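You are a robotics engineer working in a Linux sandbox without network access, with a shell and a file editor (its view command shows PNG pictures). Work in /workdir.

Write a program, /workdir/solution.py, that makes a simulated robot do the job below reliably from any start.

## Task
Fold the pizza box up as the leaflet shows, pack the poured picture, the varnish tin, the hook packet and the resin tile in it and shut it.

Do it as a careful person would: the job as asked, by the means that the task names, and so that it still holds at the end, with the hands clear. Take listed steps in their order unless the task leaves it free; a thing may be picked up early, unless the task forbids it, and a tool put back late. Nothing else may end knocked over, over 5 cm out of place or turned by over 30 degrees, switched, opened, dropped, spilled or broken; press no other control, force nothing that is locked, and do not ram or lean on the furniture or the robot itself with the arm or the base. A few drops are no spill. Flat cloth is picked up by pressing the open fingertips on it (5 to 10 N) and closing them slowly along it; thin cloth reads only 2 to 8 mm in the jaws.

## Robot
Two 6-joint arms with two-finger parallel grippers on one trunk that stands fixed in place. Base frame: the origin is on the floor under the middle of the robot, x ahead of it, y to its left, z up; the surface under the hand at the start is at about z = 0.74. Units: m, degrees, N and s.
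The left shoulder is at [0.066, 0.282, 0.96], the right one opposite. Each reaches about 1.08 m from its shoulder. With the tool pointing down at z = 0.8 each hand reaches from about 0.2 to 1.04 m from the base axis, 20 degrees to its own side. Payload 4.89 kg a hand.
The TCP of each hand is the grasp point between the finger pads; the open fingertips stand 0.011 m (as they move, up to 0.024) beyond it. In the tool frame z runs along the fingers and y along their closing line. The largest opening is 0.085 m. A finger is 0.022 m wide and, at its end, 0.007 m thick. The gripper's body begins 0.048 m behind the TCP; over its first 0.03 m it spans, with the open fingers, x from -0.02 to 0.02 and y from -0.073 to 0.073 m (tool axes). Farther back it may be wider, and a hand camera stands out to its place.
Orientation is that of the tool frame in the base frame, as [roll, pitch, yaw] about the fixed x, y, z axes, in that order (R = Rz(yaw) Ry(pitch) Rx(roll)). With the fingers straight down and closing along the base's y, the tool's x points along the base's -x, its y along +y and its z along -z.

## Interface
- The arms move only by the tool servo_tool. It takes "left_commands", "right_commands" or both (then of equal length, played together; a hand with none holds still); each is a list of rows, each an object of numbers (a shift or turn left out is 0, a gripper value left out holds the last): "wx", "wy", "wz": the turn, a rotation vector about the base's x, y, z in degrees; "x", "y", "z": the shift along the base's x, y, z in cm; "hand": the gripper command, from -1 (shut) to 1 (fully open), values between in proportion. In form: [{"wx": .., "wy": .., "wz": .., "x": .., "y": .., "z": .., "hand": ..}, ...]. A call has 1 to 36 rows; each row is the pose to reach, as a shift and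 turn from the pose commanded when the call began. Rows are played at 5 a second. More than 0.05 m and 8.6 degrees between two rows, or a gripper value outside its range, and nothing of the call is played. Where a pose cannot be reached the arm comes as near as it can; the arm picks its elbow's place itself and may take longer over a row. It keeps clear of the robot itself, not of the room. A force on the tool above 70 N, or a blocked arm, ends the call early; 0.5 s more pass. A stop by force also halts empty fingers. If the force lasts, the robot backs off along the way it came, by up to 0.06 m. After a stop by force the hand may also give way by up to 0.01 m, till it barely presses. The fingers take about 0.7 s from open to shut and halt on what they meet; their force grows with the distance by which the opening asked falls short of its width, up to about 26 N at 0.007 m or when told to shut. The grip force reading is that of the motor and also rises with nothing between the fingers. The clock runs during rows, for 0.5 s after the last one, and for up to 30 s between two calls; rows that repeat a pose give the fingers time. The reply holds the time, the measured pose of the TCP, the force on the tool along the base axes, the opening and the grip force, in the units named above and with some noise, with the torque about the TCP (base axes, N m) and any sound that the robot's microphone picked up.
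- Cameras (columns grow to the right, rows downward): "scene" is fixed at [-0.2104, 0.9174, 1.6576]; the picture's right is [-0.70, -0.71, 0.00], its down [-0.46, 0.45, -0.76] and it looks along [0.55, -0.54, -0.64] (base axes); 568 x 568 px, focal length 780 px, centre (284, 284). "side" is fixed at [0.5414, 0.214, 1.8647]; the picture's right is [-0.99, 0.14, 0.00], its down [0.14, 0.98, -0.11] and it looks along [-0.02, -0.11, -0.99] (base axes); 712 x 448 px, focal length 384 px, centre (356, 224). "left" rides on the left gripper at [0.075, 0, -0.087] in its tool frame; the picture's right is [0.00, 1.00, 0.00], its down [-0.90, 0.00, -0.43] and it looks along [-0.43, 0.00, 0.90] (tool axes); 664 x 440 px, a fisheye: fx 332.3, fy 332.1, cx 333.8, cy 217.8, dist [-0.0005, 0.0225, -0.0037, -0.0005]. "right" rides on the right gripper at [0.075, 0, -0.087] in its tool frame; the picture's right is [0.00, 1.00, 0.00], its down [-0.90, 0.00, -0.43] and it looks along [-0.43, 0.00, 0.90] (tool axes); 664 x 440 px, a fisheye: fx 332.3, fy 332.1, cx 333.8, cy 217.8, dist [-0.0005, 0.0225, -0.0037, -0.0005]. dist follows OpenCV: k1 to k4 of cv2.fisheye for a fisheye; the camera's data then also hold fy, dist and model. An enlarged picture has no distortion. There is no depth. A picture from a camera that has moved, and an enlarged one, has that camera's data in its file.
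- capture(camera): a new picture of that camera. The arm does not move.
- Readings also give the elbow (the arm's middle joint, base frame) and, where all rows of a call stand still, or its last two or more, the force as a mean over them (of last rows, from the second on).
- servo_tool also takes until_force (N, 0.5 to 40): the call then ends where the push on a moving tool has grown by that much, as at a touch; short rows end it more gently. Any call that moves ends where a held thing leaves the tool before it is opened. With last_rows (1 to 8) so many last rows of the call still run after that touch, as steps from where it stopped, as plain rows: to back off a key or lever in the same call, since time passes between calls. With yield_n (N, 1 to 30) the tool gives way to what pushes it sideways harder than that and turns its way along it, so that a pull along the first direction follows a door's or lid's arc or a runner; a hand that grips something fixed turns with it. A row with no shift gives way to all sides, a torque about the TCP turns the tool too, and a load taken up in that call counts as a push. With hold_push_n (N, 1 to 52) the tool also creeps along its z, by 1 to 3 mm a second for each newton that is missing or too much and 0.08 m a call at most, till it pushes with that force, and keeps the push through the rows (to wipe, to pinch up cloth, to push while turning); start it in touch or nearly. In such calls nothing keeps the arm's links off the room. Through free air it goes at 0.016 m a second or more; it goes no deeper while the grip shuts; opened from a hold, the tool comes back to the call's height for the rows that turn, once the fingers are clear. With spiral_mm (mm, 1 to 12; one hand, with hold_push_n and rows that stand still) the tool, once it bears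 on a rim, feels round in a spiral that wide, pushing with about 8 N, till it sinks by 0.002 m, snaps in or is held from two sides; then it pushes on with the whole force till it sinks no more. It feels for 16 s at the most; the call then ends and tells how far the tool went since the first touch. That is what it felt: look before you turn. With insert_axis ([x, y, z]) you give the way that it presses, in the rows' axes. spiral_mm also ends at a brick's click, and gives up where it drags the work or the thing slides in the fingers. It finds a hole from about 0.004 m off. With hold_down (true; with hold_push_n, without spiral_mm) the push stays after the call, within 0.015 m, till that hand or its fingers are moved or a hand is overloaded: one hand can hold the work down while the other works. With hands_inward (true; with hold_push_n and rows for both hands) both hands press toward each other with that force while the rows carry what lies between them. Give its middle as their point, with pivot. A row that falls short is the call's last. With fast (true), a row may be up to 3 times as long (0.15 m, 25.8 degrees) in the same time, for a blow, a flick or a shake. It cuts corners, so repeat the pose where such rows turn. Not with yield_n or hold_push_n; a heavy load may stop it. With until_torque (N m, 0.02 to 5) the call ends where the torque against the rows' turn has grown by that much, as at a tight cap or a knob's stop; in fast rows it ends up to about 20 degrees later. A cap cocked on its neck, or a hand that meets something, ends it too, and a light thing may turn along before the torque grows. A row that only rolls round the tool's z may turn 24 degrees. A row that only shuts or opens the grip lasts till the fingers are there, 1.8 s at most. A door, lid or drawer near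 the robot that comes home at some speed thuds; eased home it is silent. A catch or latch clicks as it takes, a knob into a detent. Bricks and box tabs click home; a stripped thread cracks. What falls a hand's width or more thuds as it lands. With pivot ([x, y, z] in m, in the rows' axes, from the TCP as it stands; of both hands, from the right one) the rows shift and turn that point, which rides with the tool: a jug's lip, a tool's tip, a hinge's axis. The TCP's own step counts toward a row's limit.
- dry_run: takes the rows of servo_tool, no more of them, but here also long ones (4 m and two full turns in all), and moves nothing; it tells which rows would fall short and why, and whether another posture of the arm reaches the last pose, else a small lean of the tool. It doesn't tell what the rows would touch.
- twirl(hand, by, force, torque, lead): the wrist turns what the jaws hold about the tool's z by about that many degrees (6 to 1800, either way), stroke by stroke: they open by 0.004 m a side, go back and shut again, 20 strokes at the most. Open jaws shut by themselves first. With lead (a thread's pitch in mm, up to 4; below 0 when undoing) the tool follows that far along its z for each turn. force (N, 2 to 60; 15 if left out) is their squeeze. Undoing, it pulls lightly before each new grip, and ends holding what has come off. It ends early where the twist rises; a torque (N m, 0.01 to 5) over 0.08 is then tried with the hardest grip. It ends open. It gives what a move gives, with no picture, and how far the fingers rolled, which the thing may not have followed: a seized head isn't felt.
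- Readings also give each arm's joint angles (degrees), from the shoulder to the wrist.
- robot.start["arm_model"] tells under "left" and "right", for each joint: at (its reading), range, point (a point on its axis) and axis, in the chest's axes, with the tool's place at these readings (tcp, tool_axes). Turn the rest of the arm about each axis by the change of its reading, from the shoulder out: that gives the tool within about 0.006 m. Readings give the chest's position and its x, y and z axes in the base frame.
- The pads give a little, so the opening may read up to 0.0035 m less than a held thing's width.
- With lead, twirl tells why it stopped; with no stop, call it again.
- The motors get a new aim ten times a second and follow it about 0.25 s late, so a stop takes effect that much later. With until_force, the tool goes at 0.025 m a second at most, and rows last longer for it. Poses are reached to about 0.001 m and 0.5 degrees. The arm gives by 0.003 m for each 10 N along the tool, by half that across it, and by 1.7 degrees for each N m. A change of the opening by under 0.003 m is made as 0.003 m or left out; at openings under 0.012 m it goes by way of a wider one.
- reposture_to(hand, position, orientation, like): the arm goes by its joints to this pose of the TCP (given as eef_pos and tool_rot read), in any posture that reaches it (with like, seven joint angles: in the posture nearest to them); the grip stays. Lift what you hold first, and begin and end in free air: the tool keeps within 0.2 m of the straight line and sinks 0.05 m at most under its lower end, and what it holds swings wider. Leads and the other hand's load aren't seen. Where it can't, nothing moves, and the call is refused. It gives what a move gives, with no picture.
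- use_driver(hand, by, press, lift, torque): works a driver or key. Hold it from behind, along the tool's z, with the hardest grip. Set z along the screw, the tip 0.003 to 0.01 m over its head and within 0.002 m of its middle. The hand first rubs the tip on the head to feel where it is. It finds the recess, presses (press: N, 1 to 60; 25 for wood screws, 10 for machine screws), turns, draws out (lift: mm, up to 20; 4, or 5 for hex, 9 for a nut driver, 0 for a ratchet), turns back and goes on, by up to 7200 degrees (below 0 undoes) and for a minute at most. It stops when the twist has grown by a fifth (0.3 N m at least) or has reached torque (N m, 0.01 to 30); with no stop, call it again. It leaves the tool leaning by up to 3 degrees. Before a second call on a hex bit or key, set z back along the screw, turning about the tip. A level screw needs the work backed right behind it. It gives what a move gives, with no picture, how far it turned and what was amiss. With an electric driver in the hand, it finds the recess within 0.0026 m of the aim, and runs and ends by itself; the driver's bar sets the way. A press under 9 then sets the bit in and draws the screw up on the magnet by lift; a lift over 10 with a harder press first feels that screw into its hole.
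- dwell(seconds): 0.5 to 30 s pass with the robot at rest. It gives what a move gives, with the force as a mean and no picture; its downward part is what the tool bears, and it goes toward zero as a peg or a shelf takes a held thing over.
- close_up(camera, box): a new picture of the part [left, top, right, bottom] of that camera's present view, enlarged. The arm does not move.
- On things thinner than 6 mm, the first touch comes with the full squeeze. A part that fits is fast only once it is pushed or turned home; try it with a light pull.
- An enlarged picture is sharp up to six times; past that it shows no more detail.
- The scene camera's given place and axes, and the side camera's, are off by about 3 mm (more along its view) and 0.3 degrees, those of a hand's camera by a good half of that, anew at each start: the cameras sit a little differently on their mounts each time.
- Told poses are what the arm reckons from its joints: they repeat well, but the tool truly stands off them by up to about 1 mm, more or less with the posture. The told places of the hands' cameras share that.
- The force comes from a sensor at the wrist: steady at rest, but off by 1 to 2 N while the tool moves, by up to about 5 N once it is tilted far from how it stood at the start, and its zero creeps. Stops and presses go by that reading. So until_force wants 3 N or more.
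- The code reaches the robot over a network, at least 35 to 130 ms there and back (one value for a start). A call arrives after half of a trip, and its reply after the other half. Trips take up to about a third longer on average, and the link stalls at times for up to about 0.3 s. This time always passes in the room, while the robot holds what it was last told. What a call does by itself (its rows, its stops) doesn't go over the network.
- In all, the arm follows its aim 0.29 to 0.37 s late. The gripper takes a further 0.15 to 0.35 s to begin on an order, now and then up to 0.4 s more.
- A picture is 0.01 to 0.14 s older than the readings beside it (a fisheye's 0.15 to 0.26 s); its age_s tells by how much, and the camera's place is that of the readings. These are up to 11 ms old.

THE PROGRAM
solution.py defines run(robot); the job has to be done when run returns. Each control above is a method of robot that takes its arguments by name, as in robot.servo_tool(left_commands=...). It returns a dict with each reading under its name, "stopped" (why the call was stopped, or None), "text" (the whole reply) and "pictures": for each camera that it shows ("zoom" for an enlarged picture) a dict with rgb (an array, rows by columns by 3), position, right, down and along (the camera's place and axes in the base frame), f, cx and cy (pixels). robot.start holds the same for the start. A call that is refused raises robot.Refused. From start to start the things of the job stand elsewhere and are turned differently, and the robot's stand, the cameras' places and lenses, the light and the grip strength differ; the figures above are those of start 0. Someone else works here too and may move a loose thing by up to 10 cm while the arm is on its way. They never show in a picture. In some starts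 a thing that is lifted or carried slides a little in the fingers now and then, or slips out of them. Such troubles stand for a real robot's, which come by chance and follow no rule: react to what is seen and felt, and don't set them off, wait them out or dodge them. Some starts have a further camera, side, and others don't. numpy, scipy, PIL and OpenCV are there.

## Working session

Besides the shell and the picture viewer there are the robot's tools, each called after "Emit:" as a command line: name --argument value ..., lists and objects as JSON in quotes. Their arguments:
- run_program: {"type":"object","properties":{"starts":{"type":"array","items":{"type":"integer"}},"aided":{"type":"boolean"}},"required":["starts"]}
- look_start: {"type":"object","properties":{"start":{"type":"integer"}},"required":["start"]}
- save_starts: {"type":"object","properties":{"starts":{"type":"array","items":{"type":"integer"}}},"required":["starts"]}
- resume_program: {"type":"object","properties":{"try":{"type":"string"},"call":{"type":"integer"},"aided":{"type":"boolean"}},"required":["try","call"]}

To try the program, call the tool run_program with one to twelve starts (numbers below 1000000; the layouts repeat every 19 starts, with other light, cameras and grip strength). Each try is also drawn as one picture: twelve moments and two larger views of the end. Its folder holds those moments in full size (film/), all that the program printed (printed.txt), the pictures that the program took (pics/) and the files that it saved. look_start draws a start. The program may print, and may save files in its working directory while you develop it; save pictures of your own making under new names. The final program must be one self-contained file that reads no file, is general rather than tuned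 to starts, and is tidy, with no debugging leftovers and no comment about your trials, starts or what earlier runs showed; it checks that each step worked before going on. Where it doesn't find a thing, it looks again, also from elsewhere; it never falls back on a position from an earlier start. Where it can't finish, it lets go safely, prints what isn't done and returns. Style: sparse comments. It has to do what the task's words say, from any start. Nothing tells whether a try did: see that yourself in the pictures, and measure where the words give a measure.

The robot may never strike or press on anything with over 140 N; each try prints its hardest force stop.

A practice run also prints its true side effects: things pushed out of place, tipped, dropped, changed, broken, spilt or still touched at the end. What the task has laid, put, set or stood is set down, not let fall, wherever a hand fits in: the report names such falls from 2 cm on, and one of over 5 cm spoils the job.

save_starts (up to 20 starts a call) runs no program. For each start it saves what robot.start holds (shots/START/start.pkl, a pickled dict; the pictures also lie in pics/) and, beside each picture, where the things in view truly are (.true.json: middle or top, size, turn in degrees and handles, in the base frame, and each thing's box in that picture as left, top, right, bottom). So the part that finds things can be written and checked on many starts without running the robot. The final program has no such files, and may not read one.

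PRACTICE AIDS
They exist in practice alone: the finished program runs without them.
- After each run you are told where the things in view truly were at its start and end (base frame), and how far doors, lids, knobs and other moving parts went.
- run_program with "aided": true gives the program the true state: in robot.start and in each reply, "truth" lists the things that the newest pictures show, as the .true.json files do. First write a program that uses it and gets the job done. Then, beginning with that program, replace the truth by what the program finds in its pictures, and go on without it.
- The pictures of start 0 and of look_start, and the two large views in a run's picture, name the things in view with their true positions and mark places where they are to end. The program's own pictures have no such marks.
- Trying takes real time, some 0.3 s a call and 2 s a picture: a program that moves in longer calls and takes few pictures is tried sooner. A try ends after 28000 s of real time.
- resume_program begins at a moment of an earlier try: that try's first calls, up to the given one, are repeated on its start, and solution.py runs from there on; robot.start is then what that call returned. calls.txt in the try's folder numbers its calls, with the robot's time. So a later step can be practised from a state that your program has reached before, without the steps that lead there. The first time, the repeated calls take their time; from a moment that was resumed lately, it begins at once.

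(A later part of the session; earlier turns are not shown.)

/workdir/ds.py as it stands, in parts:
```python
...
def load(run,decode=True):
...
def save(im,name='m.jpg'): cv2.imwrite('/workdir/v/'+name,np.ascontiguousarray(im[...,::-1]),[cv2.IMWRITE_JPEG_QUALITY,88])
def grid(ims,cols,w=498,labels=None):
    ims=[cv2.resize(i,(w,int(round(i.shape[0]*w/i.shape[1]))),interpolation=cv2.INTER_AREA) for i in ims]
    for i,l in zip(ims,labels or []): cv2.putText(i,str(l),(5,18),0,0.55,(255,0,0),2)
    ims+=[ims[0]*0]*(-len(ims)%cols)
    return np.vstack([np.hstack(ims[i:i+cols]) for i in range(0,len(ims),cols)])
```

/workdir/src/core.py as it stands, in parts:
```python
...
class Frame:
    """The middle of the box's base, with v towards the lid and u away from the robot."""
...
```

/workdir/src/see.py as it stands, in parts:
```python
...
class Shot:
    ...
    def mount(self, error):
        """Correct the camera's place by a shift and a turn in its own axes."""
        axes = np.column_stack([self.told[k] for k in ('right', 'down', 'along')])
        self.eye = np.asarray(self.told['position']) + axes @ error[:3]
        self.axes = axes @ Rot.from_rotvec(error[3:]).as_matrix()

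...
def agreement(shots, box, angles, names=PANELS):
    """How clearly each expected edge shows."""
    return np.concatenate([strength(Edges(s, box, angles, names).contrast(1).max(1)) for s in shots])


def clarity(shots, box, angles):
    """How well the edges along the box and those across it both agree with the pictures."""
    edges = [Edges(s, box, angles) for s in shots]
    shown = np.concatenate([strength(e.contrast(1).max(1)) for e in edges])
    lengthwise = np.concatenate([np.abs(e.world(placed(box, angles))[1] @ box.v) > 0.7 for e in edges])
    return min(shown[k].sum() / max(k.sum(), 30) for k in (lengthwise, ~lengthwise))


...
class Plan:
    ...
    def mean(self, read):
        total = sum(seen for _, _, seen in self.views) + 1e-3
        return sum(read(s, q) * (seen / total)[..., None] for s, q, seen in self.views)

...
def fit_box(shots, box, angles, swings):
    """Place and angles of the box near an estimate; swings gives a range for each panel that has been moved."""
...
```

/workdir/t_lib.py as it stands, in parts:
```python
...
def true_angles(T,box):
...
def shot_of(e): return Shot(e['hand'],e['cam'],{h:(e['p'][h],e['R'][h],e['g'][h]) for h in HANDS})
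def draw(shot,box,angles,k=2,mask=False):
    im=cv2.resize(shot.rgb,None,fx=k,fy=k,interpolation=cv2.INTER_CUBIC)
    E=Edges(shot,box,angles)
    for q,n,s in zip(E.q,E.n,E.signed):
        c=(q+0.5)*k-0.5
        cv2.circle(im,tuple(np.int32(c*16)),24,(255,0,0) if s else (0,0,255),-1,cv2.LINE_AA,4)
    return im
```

```bash
cd /workdir && sed -n 300,580p src/job.py
```

```text
    def fold_sides(self):
        for s in ENDS:
            side = ('side', s)
            self.fold(side, 86, self.F, (-0.08,), (0, 0.065, 50), lambda n: self.crease(self.F, side, -0.05, 0.0475, 174, n),
                      {side: (0, 95, 110), ('ear', s, -1): (-60, -45, 0), ('ear', s, 1): (-60, -45, 0)})

    def turn_ear(self, h, s, end):
        """Straddle an ear with the fingers and turn it about its crease."""
        hinge, now = self.at(s * 0.0915, end * 0.0932, 0.024), self.angle(('ear', s, end))

        def P(t, g=0.006):
            d = self.v * end * cosd(t) - self.u * s * sind(t)
            return tips(hinge + d * 0.041, d * s, g)
        start = max(now, -18)
        self.go({h: P(start - 4, 0.07 if now < 20 else 0.04)}, z=0.09)
        self.move({h: P(start)}, turn=2, rest=3)
        self.move({h: [P(t) for t in np.linspace(start, 148, 23)]}, rest=2)
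        self.wait(6)
        self.move({h: [P(t) for t in np.linspace(140, 85, 9)] + [P(85, 0.03)]}, rest=3)
        self.rise(h, 0.09)

    def fold_ears(self):
        for h, end, view, spot in ((self.F, -1, -0.08, 0.25), (self.L, 1, 0.11, -0.16)):
            for s in (1, -1):
                self.fold(('ear', s, end), 76, h, (view,), (0, spot, 25), lambda _: self.turn_ear(h, s, end),
                          {('side', s): (78, 89, 100), ('ear', s, end): (-50, 86, 100)})

    def raise_front(self, _):
        """Get a finger under the corner that overhangs the table, and swing the front wall up."""
        h, corner = self.F, min(-0.082, self.edge - 0.0145 - self.at(0, -0.197)[0])
        P = lambda u, r, t, lean: pad(self.at(u, -0.0965 - r * cosd(t), r * sind(t)), -self.v, lean, -self.u, 0.04)
        self.go({h: P(corner, 0.11, 5, 38)}, z=0.09)
        if self.move({h: P(corner, 0.109, -4.7, 38)}, step=0.004, until_force=6):
            raise Snag("the table's edge is in the way")
        self.move({h: [P(corner, 0.092, -5.6, 38), P(corner, 0.089, 8, 42), P(corner, 0.084, 22, 48), P(corner, 0.064, 43, 48)]}, step=0.006, rest=1)
        self.move({h: P(0, 0.064, 48, 48)}, step=0.015)
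        self.move({h: [P(0, 0.064, t, np.interp(t, [45, 90], [48, 18])) for t in np.linspace(55, 93.5, 6)]}, rest=1)
        self.move({h: [P(0, 0.075, 53, 40), P(0, 0.125, 37, 45)]}, rest=1)

    def roll_front(self):
        """Roll the inner wall over the ears with one finger while the other backs the front wall, then pinch them."""
        h, out, cam, hinge = self.F, -self.v, -self.u, self.at(0, -0.0965)

        def P(s, z, a, g):
            return pad(hinge - out * (s - g * cosd(a)) + UP * (z - g * sind(a)), out, a, cam, g)

        def push(s0, z0, rho, t, a, g=None):
            """The inner finger on a panel that leans inward by t from its crease at (s0, z0)."""
            d, n = np.array([sind(t), cosd(t)]), np.array([cosd(t), -sind(t)])
            across, up = np.array([cosd(a), sind(a)]), np.array([-sind(a), cosd(a)])
            corners = [0 * up, PAD * across, 0.0135 * across + 0.006 * up]
            q = np.array([s0, z0]) + d * rho - n * (CARD / 2 + max(c @ n for c in corners))
            return P(q[0], q[1], a, (q[0] + np.interp(t, [140, 175], [0.004, CARD / 2])) / cosd(a) if g is None else g)

        def over(low, high):
            self.move({h: [push(0.0067, 0.0496, np.interp(t, [90, 120, 165], [0.03, 0.032, 0.04]), t, np.interp(t, [90, 160], [25, 0]))
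                           for t in np.linspace(low, high, 5)]}, rest=3)
        if self.curled:
            self.go({h: P(-0.008, 0.078, 45, 0.068)}, z=0.13)
            self.move({h: P(0.046, 0.078, 45, 0.068)}, step=0.008, rest=2)
        else:
            self.go({h: P(-0.105, 0.055, 45, 0.042)}, z=0.13)
            self.move({h: [push(0, 0.0015, 0.08, t, 45, 0.042) for t in np.linspace(-45, 0, 8)]}, step=0.012, rest=1)
            for low, high in ((15, 45), (55, 85)):
                self.move({h: [push(0.003, 0.0496, 0.032, t, np.interp(t, [15, 85], [45, 25]), 0.042) for t in np.linspace(low, high, 4)]}, rest=1)
            self.curled = True
            over(90, 105)
        over(110, 120)
        over(125, 150)
        T = lambda s, z, g: tips(hinge + self.v * (s - g / 2) + UP * z, cam, g)
        self.move({h: [T(0.033, 0.014, 0.036), T(0.033, 0.002, 0.036)]}, step=0.003, rest=2)
        for g in (0.026, 0.02, 0.015, 0.01):
            self.move({h: T(g - 0.0015, 0.003, g)}, step=0.002, rest=4)
        self.grip(h, 0.0)
        self.grip(h, 0.075)
        self.rise(h, step=0.015)

    def seat_front(self, u):
        h, P = self.F, lambda z: tips(self.at(u, -0.0895, z), -self.u, 0.0)
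        self.go({h: P(0.058)})
        self.move({h: P(0.051)}, step=0.003)
        self.move({h: ()}, rest=8, hold_push_n=20)
        self.release(h)

    def fold_front(self):
        h, view, hold, clicks = self.F, (-0.1, 0.14, -self.u), (0, 0.055, 35), self.clicks
        straight = {'front': (0, 44, 70), 'top': (-4, 1, 40), 'inner': (-4, 1, 30)}
        self.fold('front', 25, h, view, hold, self.raise_front, straight)

        def check():
            shots = self.look(self.above(h, *view))
            if not self.confirm(shots, STANDING, {}, 'top'):
                self.locate(shots, {'front': (25, 50, 70), 'top': (20, 57, 84), 'inner': (0, 57, 84)} if self.curled else straight)

        def roll(_):
            self.secure(h, view, *hold)
            try:
                self.roll_front()
            except Snag:
                self.back_off(h)
            check()
            for u in (0, 0.04, -0.04):
                if locked(self.angles) and (u == 0 or self.clicks < clicks + 2):
                    self.seat_front(u)
                    check()
        self.until(lambda: locked(self.angles), roll, 'the front wall does not lock')

    def crease_lid(self):
        for s in ENDS:
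            wing = ('wing', s)
            self.fold(wing, 88, self.L, (0.3,), (0, 0.17, 50), lambda n: self.crease(self.L, wing, 0.285, 0.039, 169, n), {wing: (0, 95, 120)})
        self.fold('flap', 45, self.L, (0.33,), (0.04, 0.175, 50), lambda n: self.crease(self.L, 'flap', -0.05, 0.039, 104, n), {'flap': (0, 56, 100)})
        self.release(self.F)

    # Raising and shutting the lid

    def front(self, v, z, lean):
        """The shut fingers, leaning outward, with their inner corner at (v, z)."""
        p, R, g = tips(self.at(0, v, z), -self.v, 0.0, self.v * sind(lean) - UP * cosd(lean))
        return p + R[:, 0] * 0.011, R, g

    def brace(self):
        """Steady the box by the top of its front wall."""
        self.go({self.F: self.front(-0.125, 0.08, 50)})
        self.move({self.F: self.front(-0.078, 0.08, 50)}, step=0.02)
        self.move({self.F: self.front(-0.080, 0.062, 50)}, step=0.003, rest=2)

    def view_tray(self, moved=None):
        self.park(self.L)
        self.locate(self.look(self.above(self.F, -0.03, 0.15)), moved)
        if not self.laid_out(0.02):
            self.put_back()

    def lift_lid(self):
        """Take the lid by its flap and swing it upright, which creases the back wall."""
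        h = self.L

        def P(t, g=0.0):
            lean = min(t - 30, 45)
            flap = self.v * cosd(t + 60) + UP * sind(t + 60)
            point = self.at(0, 0.0965 + 0.2312 * cosd(t), 0.0015 + 0.2312 * sind(t)) + flap * 0.02
            return tips(point, -self.u, g, self.v * sind(lean) - UP * cosd(lean))
        self.brace()
        start = self.angle('back') + 0.8 * self.angle('lid')
        p, R, g = P(start, 0.04)
        self.go({h: (p - R[:, 2] * 0.04, R, g)}, z=0.09)
        self.move({h: (p,)}, step=0.02, rest=1)
        self.grip(h, 0.0)
        if self.width(h) > 0.001:
            self.move({h: [P(t) for t in np.linspace(start, 88, 14)]}, rest=2)
            self.wait(6)
            self.move({h: [P(t) for t in np.linspace(80, 38, 6)]}, rest=2)
        self.grip(h, 0.04)
        self.move({h: (self.p[h] - self.R[h][:, 2] * 0.07,)})

    def raise_lid(self):
        def attempt(_):
            self.locate(self.look(self.above(self.F, -0.05)))
            if not self.laid_out(0.02):
                self.put_back()
            try:
                self.lift_lid()
            except Snag:
                self.back_off(*HANDS)
            self.rise(self.L, 0.25, slack=1)
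            self.view_tray({'back': (0, 31, 60), 'lid': (-4, 3, 30)})
        self.until(lambda: self.angle('back') >= 18, attempt, 'the lid does not come up')

    def behind(self, phi, r, lean, g):
        """The forward finger on the outside of the lid; phi counts from lying flat, r from the lid's crease."""
        wall = min(phi, 90)
        d, n = np.array([-cosd(phi), sind(phi)]), np.array([-sind(phi), -cosd(phi)])
        e, z = np.array([cosd(lean), sind(lean)]), np.array([sind(lean), -cosd(lean)])
        c = min([g / 2 * e, (g / 2 + PAD) * e, (g / 2 + 0.0135) * e - 0.006 * z], key=lambda c: c @ n)
        s, up = np.array([-0.0481 * cosd(wall), 0.0015 + 0.0481 * sind(wall)]) + d * r + n * CARD / 2 - c
        return tips(self.at(0, 0.0965 - s, up), -self.u, g, -self.v * z[0] + UP * z[1])

    def astride(self, phi):
        """The open hand with one finger on the lid and one behind the back wall."""
        r = 0.08
        for _ in range(4):
            lean = np.degrees(np.arcsin((WALL + r * sind(phi) - 0.036) / OPEN))
            r = (OPEN * cosd(lean) - 0.002) / -cosd(phi)
        return self.behind(phi, r, lean, OPEN)

    def lower_lid(self):
        """One hand brings the lid over and down while the other tucks its flap in and presses it home."""
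        F, L, B = self.F, self.L, self.behind
        self.brace()
        self.go({L: tips(self.at(0, 0.37, 0.03), -self.u, 0.0, -self.v * sind(60) - UP * cosd(60))}, z=0.2)
        self.move({L: [B(phi, 0.165, np.interp(phi, [60, 130], [60, 45]), 0.0) for phi in np.linspace(15, 135, 13)]}, rest=1)
        self.move({L: [B(140, 0.12, 40, 0.04), B(145, 0.085, 38, OPEN), B(150, 0.08, 34, OPEN)]}, step=0.015, rest=1)
        self.move({F: [(self.p[F] + UP * 0.008,), self.front(-0.125, 0.078, 50), self.front(-0.125, 0.075, 25)]}, step=0.02)
        self.move({L: [self.astride(160), self.astride(165)]}, step=0.01, rest=2)
        self.move({F: self.front(-0.081, 0.074, 25)}, step=0.005, rest=2)
        for phi, z in ((168, 0.066), (171.5, 0.06), (176, 0.059)):
            self.move({F: self.front(-0.082, z, 25), L: self.astride(phi)}, step=0.003, rest=2)
        self.move({F: [self.front(-0.1, 0.065, 25), self.front(-0.1, 0.1, 25), self.front(-0.06, 0.1, 10)]}, step=0.015, rest=1)
        self.move({F: self.front(-0.06, 0.054, 10)}, step=0.003, rest=2, until_force=15)
        self.move({L: (self.p[L] + UP * 0.1 + self.v * 0.03,)}, step=0.01)
        self.wait(6)
        self.move({F: (self.p[F] + UP * 0.1,)}, step=0.01)

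    def shut(self):
        def attempt(_):
            self.view_tray()
            try:
                self.lower_lid()
            except Snag:
                self.back_off(*HANDS)
            for h in HANDS:
                self.rise(h, 0.25, slack=1)
            self.park(self.L)
            self.wait(4)
            shots = self.look(self.above(self.F, -0.05, 0.23))
            if not self.confirm(shots, {'back': 88, 'lid': 92, 'flap': 87}, {'lid': (70, 96)}, 'lid'):
                self.locate(shots, {'lid': (0, 55, 80), 'back': (20, 88, 92)})
        self.until(lambda: self.angle('back') >= 80 and self.angle('back') + self.angle('lid') >= 176, attempt, 'the lid does not stay shut')
        self.park(self.F)

    # Packing

    def inside(self, name, p, yaw):
        u, v, _ = self.box.local(shaped(name, p, yaw)).T
        return np.abs(u).max() < 0.083 and v.min() > -0.081 and v.max() < 0.089

    def tray_spot(self, name):
        """The thing's own place in the box, or the nearest that leaves room for it and the fingers."""
        along_u = heading(self.u)
        yaw, taken = along_u + 90 * (name == 'hooks'), [shaped(n, *q) for n, q in self.items.items() if n != name]
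        for du, dv in sorted(np.mgrid[-0.11:0.11:45j, -0.11:0.11:45j].reshape(2, -1).T, key=np.linalg.norm):
            p = self.at(SPOTS[name][0] + du, SPOTS[name][1] + dv, CARD)
            needs = footprint(name, p, yaw, 0.003), rectangle(p, along_u, 0.024, SPAN[name] + 0.022)
            if self.inside(name, p, yaw) and self.box.local(needs[1])[:, 1].min() > -0.082 and not any(overlap(a, b) for a in needs for b in taken):
                return p
        raise Snag('no room in the box')

    def put_in(self, h, name):
        u, v, _ = self.box.local(self.items[name][0])
        route = []
        if v > 0.15:
            route = [(self.at(0.185, v), self.v), (self.at(0.185, 0.03), self.v)]
        elif np.hypot(u, v) > 0.26:
            route = [(self.at(*np.array([min(u, 0.185), v]) * 0.23 / np.hypot(min(u, 0.185), v)), self.R[h][:, 0])]
        self.carry(h, name, route + [(self.tray_spot(name), -self.u)])
        self.track(self.shots(*HANDS))
        self.set_down(h, name, self.tray_spot(name), -self.u)

    def pack(self):
        for name in SIZES:
            settled = False

            def attempt(n):
                nonlocal settled
                if n or not self.laid_out(0.02):
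                    self.view_tray()
                settled = self.transfer(name, self.put_in) or n > 1
            self.until(lambda: settled and self.inside(name, *self.items[name]), attempt, f'the {NAMES[name]} is not in the box')


def run(robot):
    job = Job(robot)
    steps = [('find the box and the things', job.survey), ('measure the blank', job.calibrate), ('lay the blank out', job.lay_out),
             ('fold the sides', job.fold_sides), ('fold the ears', job.fold_ears), ('lock the front wall', job.fold_front),
             ('fold the wings and the flap', job.crease_lid), ('raise the lid', job.raise_lid), ('pack the things', job.pack), ('shut the box', job.shut)]
    for i, (_, step) in enumerate(steps):
        try:
            step()
        except (Failed, Snag, robot.Refused) as error:
            print(f'Stopped: {error}. Not done: ' + ', '.join(what for what, _ in steps[i:]) + '.')
            try:
                job.back_off(*HANDS)
            except (Snag, robot.Refused):
                print('A hand could not be lifted clear.')
            return
    print('The box is folded, packed and shut.')
```

```bash
cd /workdir && cat src/log.py && cat t_conf.py t_lib.py ds.py && W=170 ./L 22 fold_front XXX 047
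```

```text
import pickle, sys, traceback
TRUTH = {}


def log(*a):
    with open('log.txt', 'a') as f:
        print(*a, file=f)


def fmt(v, k=1, d=0):
    return '[' + ' '.join(f'{x * k:.{d}f}' for x in v) + ']'


def truth(r):
    return {t['name'].replace('pizza box ', ''): t for t in r.get('truth') or []}


def nm(n):
    return n if isinstance(n, str) else n[0][0] + ''.join('+' if k > 0 else '-' for k in n[1:])


def true_angles(T, box):
    a = {}
    for n, t in T.items():
        if 'now' in t:
            s = int(np.sign(box.local(t['centre'])[0]))
            k = {'front wall': 'front', 'wall top': 'top', 'inner wall': 'inner', 'back wall': 'back', 'lid': 'lid', 'lid flap': 'flap'}.get(n)
            a[k or (('side', s) if 'side' in n else ('wing', s) if 'wing' in n else ('ear', s, -1 if 'front' in n else 1))] = t['now']
    return a


def callers():
    f, out = sys._getframe(2), []
    while f and f.f_code.co_name != 'run':
        n = f.f_code.co_name
        if n not in ('play', 'move', 'call', '<lambda>', 'until', 'attempt', 'wrapped', '<listcomp>', 'dev_call'):
            out.append(n)
        f = f.f_back
    return '<'.join(out[:2])


def box_err(self, T):
    b = T.get('pizza box')
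    return '' if b is None or self.box is None else f" box{fmt(self.box.local(b['centre'])[:2], 1000, 1)}y{wrap(b['yaw'] + 90 - self.box.yaw):.0f}" + (f"t{b['tilt']}" if b['tilt'] else '')


_call, SEEN = Arms.call, {}


def changed(text):
    now = np.array([float(x) for x in re.findall(r'-?[0-9.]+', text)[:3]] or [0, 0, 0])
    if np.abs(now - SEEN.get('err', 0)).max() > 1.6 or 't' in text:
        SEEN['err'] = now
        return text
    return ''


def dev_call(self, control, **arguments):
    r = _call(self, control, **arguments)
    self.n = getattr(self, 'n', 0) + 1
    T, s = truth(r), ''
    if self.box is not None:
        B = np.column_stack([self.u, self.v, UP])
        s = ' '.join(f"{'F' if h == self.F else 'L'}{fmt(self.box.local(self.pos(h)), 1000)}f{fmt(B.T @ self.force(h))}w{self.width(h) * 1000:.0f}" for h in (self.F, self.L)
                     if h + '_commands' in arguments or np.linalg.norm(self.force(h)) > 8 and np.linalg.norm(self.force(h) - SEEN.get(h, 0)) > 6)
        SEEN.update({h: self.force(h) for h in HANDS})
        now = true_angles(T, self.box)
        s += ''.join(f' {nm(k)}={a:.0f}' for k, a in now.items() if abs(a - SEEN.get(k, 0)) > 1.5)
        SEEN.update({k: a for k, a in now.items() if abs(a - SEEN.get(k, 0)) > 1.5})
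    extra = [l.replace('; the commanded pose is now the measured one', '').replace('the held thing left the tool', 'LEFT')[:110] for l in r['text'].split('\n') if (':' not in l or any(k in l for k in ('sound', 'reach', 'stop', 'click', 'short', 'heard'))) and 'so far' not in l and 'as much as was asked' not in l and l.strip()]
    log(f"{r.get('clock'):.0f} {callers()} {s}{changed(box_err(self, T))}", '!!' + str(extra) if extra else '')
    return r


Arms.call = dev_call


class Spy:
    def __init__(self, robot):
        self._robot = robot

    def __getattr__(self, k):
        return getattr(self._robot, k)

    def capture(self, camera):
        r = self._robot.capture(camera=camera)
        TRUTH.update(truth(r))
        return r


_shots = Bench.shots


def dev_shots(self, *hands):
    TRUTH.clear()
    shots = _shots(self, *hands)
    with open('data.pkl', 'ab') as f:
        for s in shots:
            c = dict(s.told, rgb=cv2.imencode('.png', s.rgb)[1])
            pickle.dump(dict(tag=callers(), hand=s.name, cam=c, clock=self.last.get('clock'), p={k: self.pos(k) for k in HANDS}, R={k: self.ori(k) for k in HANDS},
                             g={k: self.width(k) for k in HANDS}, truth=dict(TRUTH), mount=self.mounts[s.name].copy(), angles=dict(self.angles), items=dict(self.items),
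                             box=self.box and (self.box.o.copy(), self.box.yaw)), f)
    return shots


Bench.shots = dev_shots


def spy(cls, name, report):
    inner = getattr(cls, name)

    def wrapped(self, *a, **k):
        before = self.box
        r = inner(self, *a, **k)
        log('   ', name, report(self, r, before, *a, **k))
        return r
    setattr(cls, name, wrapped)


def report_box(self, r, before, shots, *a):
    true = true_angles(TRUTH, self.box)
    names = [n for m in a if isinstance(m, dict) for n in m]
    names = list(dict.fromkeys(names + [n for n in true if abs(true[n] - self.angles.get(n, 0)) > 5]))
    return (f"{'ok' if r else '!!NO'} c{clarity(shots, self.box, self.angles):.2f} moved{fmt(before.local(self.box.o)[:2], 1000)}y{wrap(self.box.yaw - before.yaw):.1f}{box_err(self, TRUTH)} "
            + ' '.join(f"{nm(n)}={self.angles.get(n, 0):.0f}" + (f"/{true[n]:.0f}" if n in true else '') for n in names))


def report_item(self, name):
    p, yaw = self.items[name]
    t = TRUTH.get(NAMES[name])
    return f"{name} {fmt(self.box.local(p), 1000)} y{wrap(yaw - self.box.yaw):.0f}" + ('' if not t else f" err{fmt((p - t['centre'])[:2], 1000)} tilt{t['tilt']}")


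spy(Bench, 'track', report_box)
spy(Bench, 'confirm', report_box)
spy(Bench, 'see_item', lambda self, r, b, h, name: ('ok ' if r else '!!NO ') + report_item(self, name))
spy(Bench, 'find', lambda self, r, b, name, shots=None: report_item(self, name))
spy(Bench, 'calibrate', lambda self, r, b: f'edge {self.edge:.3f} table {self.table:.4f} ' + ' '.join(fmt(m, 1000, 1) for m in self.mounts.values()) + box_err(self, TRUTH))
_snag = Snag.__init__
Snag.__init__ = lambda self, *a: (log('    !!SNAG', callers(), str(a)[:100]), _snag(self, *a))[1]


def staged(name):
    inner = getattr(Job, name)

    def wrapped(self):
        log('==', name)
        if name == globals().get('STOP'):
            raise Failed('dev stop')
        return inner(self)
    setattr(Job, name, wrapped)


for _n in ('survey', 'calibrate', 'lay_out', 'fold_sides', 'fold_ears', 'fold_front', 'crease_lid', 'raise_lid', 'pack', 'shut'):
    staged(_n)
_run = run


def run(robot):
    try:
        _run(Spy(robot))
    except Exception:
        log('!!' + traceback.format_exc())
        print(traceback.format_exc()[-600:])
from t_lib import *
import pickle
M=pickle.load(open('mounts.pkl','rb'))
STANDING = dict.fromkeys(['front', 'top', 'inner', ('side', -1), ('side', 1), ('ear', -1, -1), ('ear', 1, -1)], 90)
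EDGES = [.38,.38,.58,.43,.43,.38,.48,.48,.53,.43,.58,.43,.48,.53,.43,.38,.48,.48,.43]
for st in (8,21,25,28,30,34):
    run=f'runs/035_start{st}'; D=load(run); A={}; out=[]
    S=[shot_of(e) for e in D[:4]]; T={}
    for e in D[:4]: T.update(e['truth'])
    edge=EDGES[st%19]; t=time.time()
    f=search_box(S,(edge,-.35),(edge+.4,.35),.74,{},range(0,360,3)); c,_=fit_box(S,f,{},{})
    out.append('survey %.1f %.2f t%.0f'%(np.linalg.norm(c.o-true_frame(T).o)*1000,clarity(S,c,{}),time.time()-t))
    ev=[(D[i],D[i+1]) for i in range(len(D)-1) if D[i]['tag']=='box' and D[i]['hand']=='left']
    for j,(a,b) in enumerate(ev):
        T=a['truth']
        if 'pizza box' not in T or T['pizza box']['tilt']: continue
        b0=true_frame(T); A.update(true_angles(T,b0)); A={k:v for k,v in A.items() if abs(v)>0.6}
        if a['stage'] not in ('fold_front','shut','pack'): continue
        shots=[shot_of(e) for e in (a,b)]
        for s in shots: s.mount(M[run][s.name])
        if a['stage']=='fold_front':
            fit=fit_box(shots,b0,{**A,**STANDING},{}); g=agreement(shots,*fit,['top'])
            out.append('fw%.0f/%.0f: %.2f %.2f'%(A.get('front',0),A.get('top',0),clarity(shots,*fit),g.sum()/max(len(g),30)))
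        if a['stage']=='shut':
            fit=fit_box(shots,b0,{**A,**STANDING,'back':88,'lid':92,'flap':87},{'lid':(70,96)}); g=agreement(shots,*fit,['lid'])
            out.append('lid%.0f: %.2f %.2f %.0f+%.0f'%(A.get('lid',0),clarity(shots,*fit),g.sum()/max(len(g),30),fit[1]['back'],fit[1]['lid']))
    print(st,' | '.join(out))
import sys,glob,time,numpy as np,cv2
from ds import *
src=open('src/core.py').read()+open('src/see.py').read()
exec(src)
def true_frame(T, table=0.74):
    c = np.array(T['pizza box']['centre']); yaw = T['pizza box']['yaw'] + 90
    for n in ('lid flap', 'lid', 'inner wall'):
        if n in T and T[n]['pivot'][2] < 0.745:
            d = (np.array(T[n]['pivot']) - c) * (1 if n != 'inner wall' else -1)
            if abs(wrap(heading(d) - yaw)) < 0.7:
                yaw = heading(d); break
    return Frame([c[0], c[1], table], yaw)
def true_angles(T,box):
    a={}
    for n,t in T.items():
        if 'now' not in t: continue
        s=int(np.sign(box.local(t['centre'])[0]))
        k={'front wall':'front','wall top':'top','inner wall':'inner','back wall':'back','lid':'lid','lid flap':'flap'}.get(n)
        if k is None: k=('side',s) if 'side' in n else ('wing',s) if 'wing' in n else ('ear',s,-1 if 'front' in n else 1)
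        a[k]=t['now']
    return a
def shot_of(e): return Shot(e['hand'],e['cam'],{h:(e['p'][h],e['R'][h],e['g'][h]) for h in HANDS})
def draw(shot,box,angles,k=2,mask=False):
    im=cv2.resize(shot.rgb,None,fx=k,fy=k,interpolation=cv2.INTER_CUBIC)
    E=Edges(shot,box,angles)
    for q,n,s in zip(E.q,E.n,E.signed):
        c=(q+0.5)*k-0.5
        cv2.circle(im,tuple(np.int32(c*16)),24,(255,0,0) if s else (0,0,255),-1,cv2.LINE_AA,4)
    return im
import pickle,cv2,glob,numpy as np
def load(run,decode=True):
    out=[]
    with open(run+'/data.pkl','rb') as f:
        while True:
            try: d=pickle.load(f)
            except EOFError: break
            out+= d if isinstance(d,list) else [d]
    for e in out:
        if decode: e['cam']['rgb']=cv2.imdecode(e['cam']['rgb'],cv2.IMREAD_COLOR)
        if isinstance(e['truth'],list): e['truth']={t['name'].replace('pizza box ',''):t for t in e['truth']}
    return out
def save(im,name='m.jpg'): cv2.imwrite('/workdir/v/'+name,np.ascontiguousarray(im[...,::-1]),[cv2.IMWRITE_JPEG_QUALITY,88])
def grid(ims,cols,w=498,labels=None):
    ims=[cv2.resize(i,(w,int(round(i.shape[0]*w/i.shape[1]))),interpolation=cv2.INTER_AREA) for i in ims]
    for i,l in zip(ims,labels or []): cv2.putText(i,str(l),(5,18),0,0.55,(255,0,0),2)
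    ims+=[ims[0]*0]*(-len(ims)%cols)
    return np.vstack([np.hstack(ims[i:i+cols]) for i in range(0,len(ims),cols)])
#### /workdir/runs/047_start22
== fold_front
367 rise<release F[-0 -161 112]f[0 0 -0]w0 
372 go<take_hold F[-0 -100 150]f[0 -0 0]w85 
374 go<hold L[0 54 33]f[0 0 -1]w0 
376 hold<take_hold L[1 54 27]f[-2 2 6]w0 
377 hold<take_hold L[1 54 26]f[-8 7 36]w0 
378 hold<take_hold L[0 54 26]f[-1 1 34]w0 
    track ok c0.84 moved[0 0]y-0.0 box[0.2 0.6]y0 
382 go<raise_front F[-83 -204 40]f[-1 0 1]w40 
384 raise_front<fold F[-83 -203 21]f[-2 0 1]w40 
388 raise_front<fold F[-83 -148 74]f[-2 -3 0]w40 inner=4 top=6 front=40 
390 raise_front<fold F[-1 -143 78]f[-3 -1 -1]w40 inner=3 top=4 front=46 
392 raise_front<fold F[-1 -81 92]f[-2 -4 -1]w41 top=5 front=90 e--=90 e+-=90 s-=88 
394 raise_front<fold F[-1 -198 106]f[-1 1 1]w40 top=1 front=44 e--=86 e+-=85 
397 go<look F[-0 -100 151]f[0 0 -0]w85 
    track ok c0.84 moved[0 -0]y-0.0 box[1.1 0.7]y0 front=44/44 top=0/1 inner=2/1
401 go<roll_front F[-1 -232 57]f[-1 0 1]w42 
402 go<roll_front F[-0 -232 55]f[-1 0 1]w42 
405 roll_front<roll F[0 -134 82]f[-1 -1 0]w42 top=4 front=86 e--=89 e+-=89 
407 roll_front<roll F[1 -104 81]f[-2 -3 4]w43 inner=13 top=30 front=91 
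408 roll_front<roll F[1 -91 66]f[-0 -2 5]w43 top=71 
410 over<roll_front F[1 -88 58]f[-0 -1 4]w44 top=90 inner=11 
413 over<roll_front F[1 -86 54]f[-2 -0 6]w41 top=98 inner=14 s+=90 
415 over<roll_front F[1 -85 43]f[0 2 5]w30 inner=46 
418 roll_front<roll F[0 -81 26]f[1 3 2]w37 inner=49 s-=90 
419 roll_front<roll F[0 -84 27]f[0 3 0]w27 inner=61 front=89 
421 roll_front<roll F[0 -86 27]f[1 5 -0]w23 inner=76 top=87 
423 roll_front<roll F[-0 -91 27]f[0 0 0]w15 inner=100 top=80 !!['stopped in row 6 (right hand): LEFT']
424 roll_front<roll F[0 -91 27]f[0 0 0]w15 
426 roll_front<roll F[-0 -92 28]f[-1 3 -1]w10 !!['heard: click, click']
427 grip<roll_front F[-0 -93 28]f[-2 2 0]w9 top=82 
429 grip<roll_front F[0 -93 28]f[-0 -0 0]w75 inner=97 
431 rise<roll_front F[-1 -93 120]f[0 -0 -0]w75 
433 go<look F[0 -100 151]f[0 0 -0]w85 
    confirm !!NO c0.42 moved[0 0]y0.0 box[1.1 0.7]y0 front=44/90 top=0/82 inner=2/97 s-=89/90 s+=87/90 e--=86/90 e+-=85/90
    track ok c0.58 moved[0 -1]y-0.0 box[1.0 1.5]y0 front=33/90 top=58/82 inner=56/97 e+-=85/90
437 go<roll_front F[-0 -140 66]f[-1 0 1]w68 
440 roll_front<roll F[-0 -86 67]f[-1 -0 1]w68 
442 over<roll_front F[1 -87 52]f[-0 0 0]w40 
445 over<roll_front F[-0 -86 41]f[0 0 0]w30 
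447 roll_front<roll F[-0 -81 26]f[-0 0 2]w36 
449 roll_front<roll F[0 -85 27]f[0 0 0]w26 
451 roll_front<roll F[0 -88 28]f[-0 0 0]w19 
453 roll_front<roll F[0 -90 28]f[-0 0 -0]w14 
455 roll_front<roll F[-0 -92 28]f[-1 3 1]w10 
456 grip<roll_front F[-0 -92 28]f[-0 3 0]w9 
458 grip<roll_front F[-0 -93 27]f[0 0 0]w75 
460 rise<roll_front F[0 -93 120]f[0 0 -0]w75 
462 go<look F[0 -100 151]f[0 -0 -0]w85 
    confirm !!NO c0.62 moved[0 0]y0.0 box[1.0 1.5]y0 front=33/89 top=58/83 inner=56/96 s-=90/90 s+=90/90 e--=87/90 e+-=85/90
    track ok c0.62 moved[0 -0]y0.0 box[0.9 1.7]y0 front=33/89 top=56/83 inner=58/96 e+-=85/90
466 go<roll_front F[-0 -141 66]f[-1 0 1]w68 
469 roll_front<roll F[-0 -87 66]f[-1 -0 1]w68 
472 over<roll_front F[-0 -87 52]f[-1 0 0]w40 
474 over<roll_front F[0 -86 42]f[-0 -0 0]w30 
476 roll_front<roll F[0 -81 26]f[0 -0 1]w36 
478 roll_front<roll F[-0 -85 28]f[0 0 0]w26 
480 roll_front<roll F[-0 -88 27]f[-0 0 -0]w19 
482 roll_front<roll F[-0 -91 28]f[0 0 0]w15 
484 roll_front<roll F[-0 -92 28]f[-0 3 -1]w10 top=84 
485 grip<roll_front F[-0 -92 28]f[-0 4 0]w9 
487 grip<roll_front F[0 -93 28]f[0 0 0]w75 inner=95 
490 rise<roll_front F[0 -93 121]f[0 0 0]w75 
493 go<look F[1 -100 151]f[0 0 0]w85 
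    confirm !!NO c0.60 moved[0 0]y0.0 box[0.9 1.7]y0 front=33/89 top=56/84 inner=58/95 s-=91/90 s+=90/90 e--=87/90 e+-=85/90
    track ok c0.55 moved[0 -0]y-0.0 box[0.7 1.8]y0 front=33/89 top=58/84 inner=56/95 e+-=85/90
496 go<roll_front F[0 -140 66]f[-2 0 1]w69 
499 roll_front<roll F[0 -86 66]f[-1 -0 1]w69 
502 over<roll_front F[1 -86 52]f[-0 0 1]w40 
504 over<roll_front F[0 -86 41]f[0 0 0]w30 
507 roll_front<roll F[1 -81 26]f[-0 -0 1]w36 
508 roll_front<roll F[1 -85 27]f[0 0 0]w26 
510 roll_front<roll F[1 -88 28]f[0 1 0]w20 
512 roll_front<roll F[1 -90 28]f[0 0 0]w15 
514 roll_front<roll F[1 -92 28]f[-0 3 -0]w11 
515 grip<roll_front F[1 -92 28]f[-0 3 1]w9 
517 grip<roll_front F[0 -93 27]f[-0 0 0]w76 
519 rise<roll_front F[1 -93 121]f[-0 0 -0]w76 
521 go<look F[1 -100 151]f[-0 0 -0]w85 
    confirm !!NO c0.55 moved[0 0]y0.0 box[0.7 1.8]y0 front=33/89 top=58/85 inner=56/94 s-=91/90 s+=90/90 e--=87/90 e+-=85/90
    track ok c0.54 moved[0 -0]y0.0 box[0.6 1.9]y0 front=32/89 top=58/85 inner=54/94 e+-=85/90
524 rise<release L[-3 57 105]f[-0 -0 -2]w0 box[-1.4 2.9]y0 
525 rise<release L[-3 57 120]f[-0 0 -1]w0 
```

```bash
cd /workdir && for d in runs/047_start*; do echo "## $d"; grep -n '!!' $d/log.txt | cut -c1-190; done
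```

```text
## runs/047_start19
142:356 grip<roll_front F[0 -94 27]f[-3 -4 5]w9 !!['heard: click, click']
223:547 carry<put_in F[83 -256 63]f[-1 0 -0]w39 !!['stopped in row 8 (left hand): LEFT']
224:    !!SNAG carry<put_in ('stopped in row 8 (left hand): the held thing left the tool; the commanded pose is now the measured
## runs/047_start21
140:362 over<roll_front F[1 -86 47]f[-2 4 1]w30 top=96 inner=45 front=88 e+-=90 !!['stopped in row 7 (left hand): LEFT']
145:370 roll_front<roll F[0 -89 28]f[0 0 0]w20 inner=100 top=72 !!['stopped in row 6 (left hand): LEFT']
155:387 seat_front<roll F[0 -90 76]f[1 -0 2]w0 !!['heard: click, click']
275:667 go<hover L[296 297 197]f[-1 -1 0]w85 !!['right hand out of reach, approached as far as the arm can: row 16 (row 16: joint 3 at its end (1 is at the sho']
311:744 lower_lid<shut F[-1 -121 95]f[0 0 0]w0 lid=87 flap=90 !!['stopped in row 4 (right hand): LEFT']
## runs/047_start22
179:423 roll_front<roll F[-0 -91 27]f[0 0 0]w15 inner=100 top=80 !!['stopped in row 6 (right hand): LEFT']
181:426 roll_front<roll F[-0 -92 28]f[-1 3 -1]w10 !!['heard: click, click']
186:    confirm !!NO c0.42 moved[0 0]y0.0 box[1.1 0.7]y0 front=44/90 top=0/82 inner=2/97 s-=89/90 s+=87/90 e--=86/90 e+-=85/90
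201:    confirm !!NO c0.62 moved[0 0]y0.0 box[1.0 1.5]y0 front=33/89 top=58/83 inner=56/96 s-=90/90 s+=90/90 e--=87/90 e+-=85/90
216:    confirm !!NO c0.60 moved[0 0]y0.0 box[0.9 1.7]y0 front=33/89 top=56/84 inner=58/95 s-=91/90 s+=90/90 e--=87/90 e+-=85/90
231:    confirm !!NO c0.55 moved[0 0]y0.0 box[0.7 1.8]y0 front=33/89 top=58/85 inner=56/94 s-=91/90 s+=90/90 e--=87/90 e+-=85/90
## runs/047_start24
150:384 seat_front<roll F[-0 -89 75]f[-5 0 19]w0 top=88 inner=91 !!['heard: click, click']
221:566 carry<put_in F[89 -212 62]f[-1 0 0]w39 !!['stopped in row 15 (left hand): LEFT']
222:    !!SNAG carry<put_in ('stopped in row 15 (left hand): the held thing left the tool; the commanded pose is now the measure
273:668 carry<put_in L[186 155 61]f[-1 -0 0]w52 !!['stopped in row 18 (right hand): LEFT']
274:    !!SNAG carry<put_in ('stopped in row 18 (right hand): the held thing left the tool; the commanded pose is now the measur
326:782 carry<put_in L[157 505 62]f[-0 1 -0]w34 !!['stopped in row 9 (right hand): LEFT']
327:    !!SNAG carry<put_in ('stopped in row 9 (right hand): the held thing left the tool; the commanded pose is now the measure
## runs/047_start26
126:328 roll_front<roll F[0 -93 28]f[0 2 -1]w10 inner=101 top=78 !!['stopped in row 6 (left hand): LEFT']
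127:329 roll_front<roll F[0 -93 28]f[1 2 1]w10 inner=99 top=80 !!['heard: click, click']
## runs/047_start27
142:366 roll_front<roll F[0 -87 27]f[-1 -1 -0]w21 inner=83 top=83 !!['stopped in row 4 (left hand): LEFT']
143:369 roll_front<roll F[1 -89 29]f[-0 -0 0]w20 inner=103 top=71 !!['stopped in row 1 (left hand): LEFT']
155:390 seat_front<roll F[-0 -89 75]f[-5 0 21]w0 top=88 inner=91 !!['heard: click, click']
315:769 lower_lid<shut F[-0 -75 96]f[-0 -1 1]w0 flap=90 lid=87 back=87 !!['stopped in row 10 (right hand): LEFT']
## runs/047_start29
157:394 roll_front<roll F[-0 -85 28]f[-2 -2 -0]w25 inner=67 front=89 top=94 !!['stopped in row 6 (left hand): LEFT']
169:417 seat_front<roll F[0 -88 75]f[-5 -0 20]w0 top=88 inner=91 front=90 !!['heard: click, click']
## runs/047_start33
142:369 grip<roll_front F[0 -93 27]f[-1 -4 2]w9 top=81 !!['heard: click, click']
## runs/047_start35
135:351 seat_front<roll F[0 -89 75]f[-5 0 19]w0 top=91 inner=88 !!['heard: click, click']
244:610 carry<put_in L[186 333 62]f[0 0 1]w52 !!['stopped in row 21 (right hand): LEFT']
245:    !!SNAG carry<put_in ('stopped in row 21 (right hand): the held thing left the tool; the commanded pose is now the measur
306:752 lower_lid<shut F[-1 -120 98]f[-1 1 1]w0 lid=88 flap=90 !!['stopped in row 4 (right hand): LEFT']
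## runs/047_start36
121:320 over<roll_front F[0 -85 44]f[1 1 1]w31 inner=43 !!['stopped in row 7 (left hand): LEFT']
125:327 roll_front<roll F[1 -86 27]f[2 0 -1]w27 inner=72 front=88 top=86 !!['stopped in row 6 (left hand): LEFT']
130:336 grip<roll_front F[-0 -94 28]f[1 -1 0]w9 front=90 !!['heard: click, click']
296:717 lower_lid<shut F[0 -120 97]f[0 -1 1]w0 back=87 lid=87 flap=90 !!['stopped in row 4 (right hand): LEFT']
## runs/047_start37
137:358 over<roll_front F[1 -84 44]f[1 1 2]w31 inner=42 !!['stopped in row 7 (left hand): LEFT']
153:386 seat_front<roll F[1 -89 74]f[-5 1 20]w0 top=92 inner=87 !!['heard: click, click']
264:645 carry<put_in L[185 51 62]f[0 0 -0]w52 !!['stopped in row 16 (right hand): LEFT']
265:    !!SNAG carry<put_in ('stopped in row 16 (right hand): the held thing left the tool; the commanded pose is now the measur
## runs/047_start48
168:429 seat_front<roll F[0 -89 76]f[1 -0 3]w0 top=81 inner=98 !!['heard: click, click']
```

```bash
cd /workdir && cat > t_c22.py <<'EOF'
from t_lib import *
STANDING = dict.fromkeys(['front', 'top', 'inner', ('side', -1), ('side', 1), ('ear', -1, -1), ('ear', 1, -1)], 90)
D=load('runs/047_start22')
ev=[e for e in D if 430<e['clock']<465]
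ims=[]
for e in ev:
    s=shot_of(e); s.mount(e['mount'])
    box=Frame(*e['box'])
    A={**e['angles'],**STANDING}
    ims.append(cv2.resize(s.rgb,None,fx=1,fy=1))
    ims.append(cv2.resize(draw(s,box,A),None,fx=.5,fy=.5,interpolation=cv2.INTER_AREA))
    print(e['hand'],e['clock'],e['tag'])
save(grid(ims[:4],2,w=664),'c22.jpg')
for i in range(0,len(ev),2):
    shots=[shot_of(e) for e in ev[i:i+2]]
    for s,e in zip(shots,ev[i:i+2]): s.mount(e['mount'])
    box=Frame(*ev[i]['box']);A={**ev[i]['angles'],**STANDING}
    fit=fit_box(shots,box,A,{})
    print(clarity(shots,*fit),[ (len(g),round(g.mean(),2)) for g in (agreement([s],*fit,['top']) for s in shots) if len(g)])
EOF
python3 t_c22.py
```

```text
left 433.4 look<check
right 433.4 look<check
left 462.5 look<check
right 462.5 look<check
0.7774075982290939 [(66, np.float32(0.77))]
0.7797508239746094 [(66, np.float32(0.78))]
```

View /workdir/v/c22.jpg

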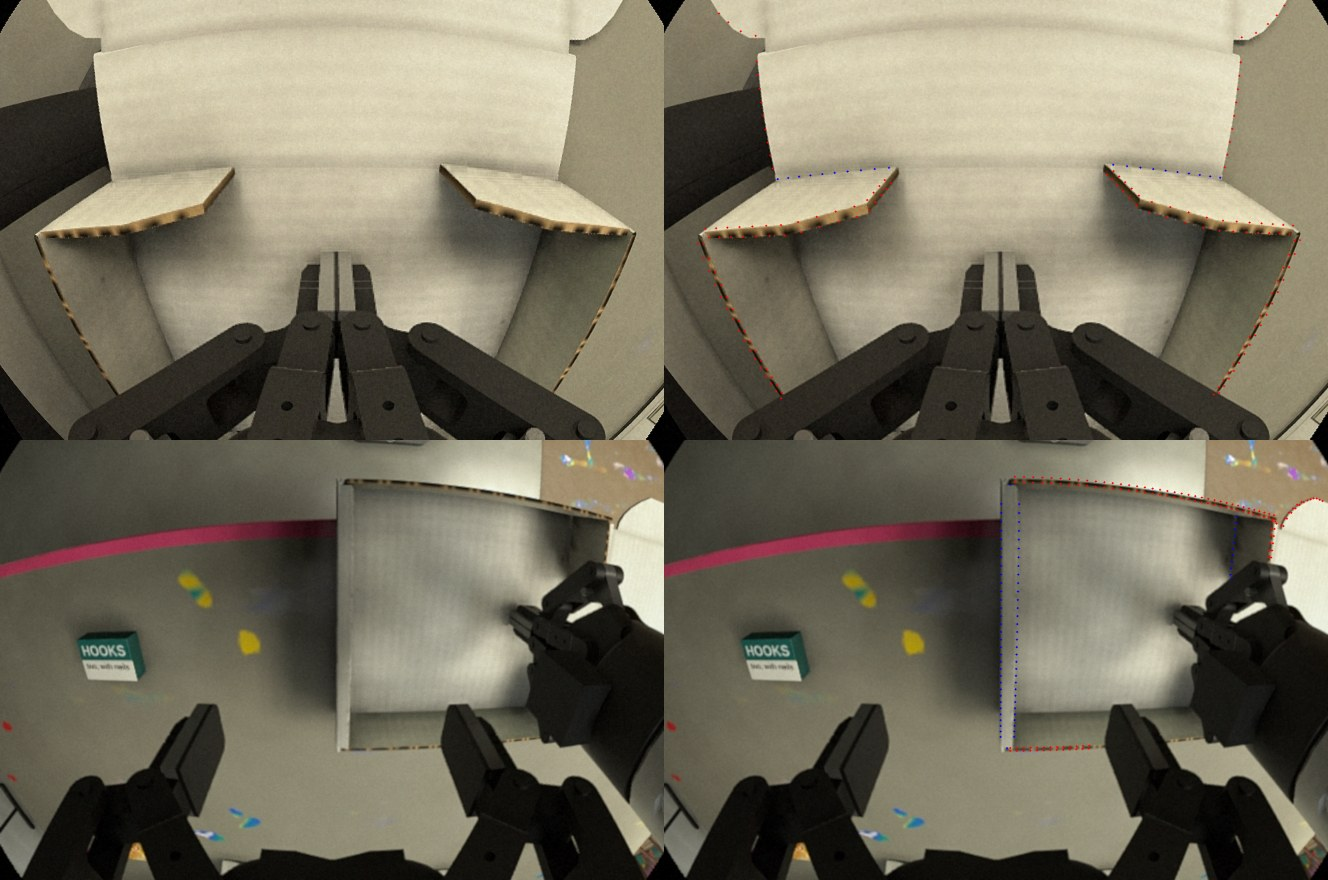

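```bash
cd /workdir && cat > t_conf2.py <<'EOF'
from t_lib import *
import os,pickle
STANDING = dict.fromkeys(['front', 'top', 'inner', ('side', -1), ('side', 1), ('ear', -1, -1), ('ear', 1, -1)], 90)
out=[]
for run in sorted(glob.glob('runs/0[34]*')):
    if not os.path.exists(run+'/data.pkl') or int(run[5:8])<36: continue
    D=load(run,False)
    for i in range(len(D)-1):
        a,b=D[i],D[i+1]
        if a.get('hand')!='left' or b.get('hand')!='right' or a['clock']!=b['clock'] or not a.get('box'): continue
        if 'pizza box' not in a['truth']: continue
        box=Frame(*a['box']); A=true_angles(a['truth'],box)
        if A.get('front',0)>20 and (a['tag'].startswith('look<check') or a['tag'].startswith('look<attempt') or 'fold' in a['tag'] or 'shut' in a['tag']):
            out.append((run,a,b,A))
pickle.dump(out,open('conf.pkl','wb'))
from collections import Counter
print(Counter((o[1]['tag']) for o in out))
EOF
python3 t_conf2.py
```

```text
Counter({'look<check': 48, 'look<fold': 18, 'look<shut': 14})
```

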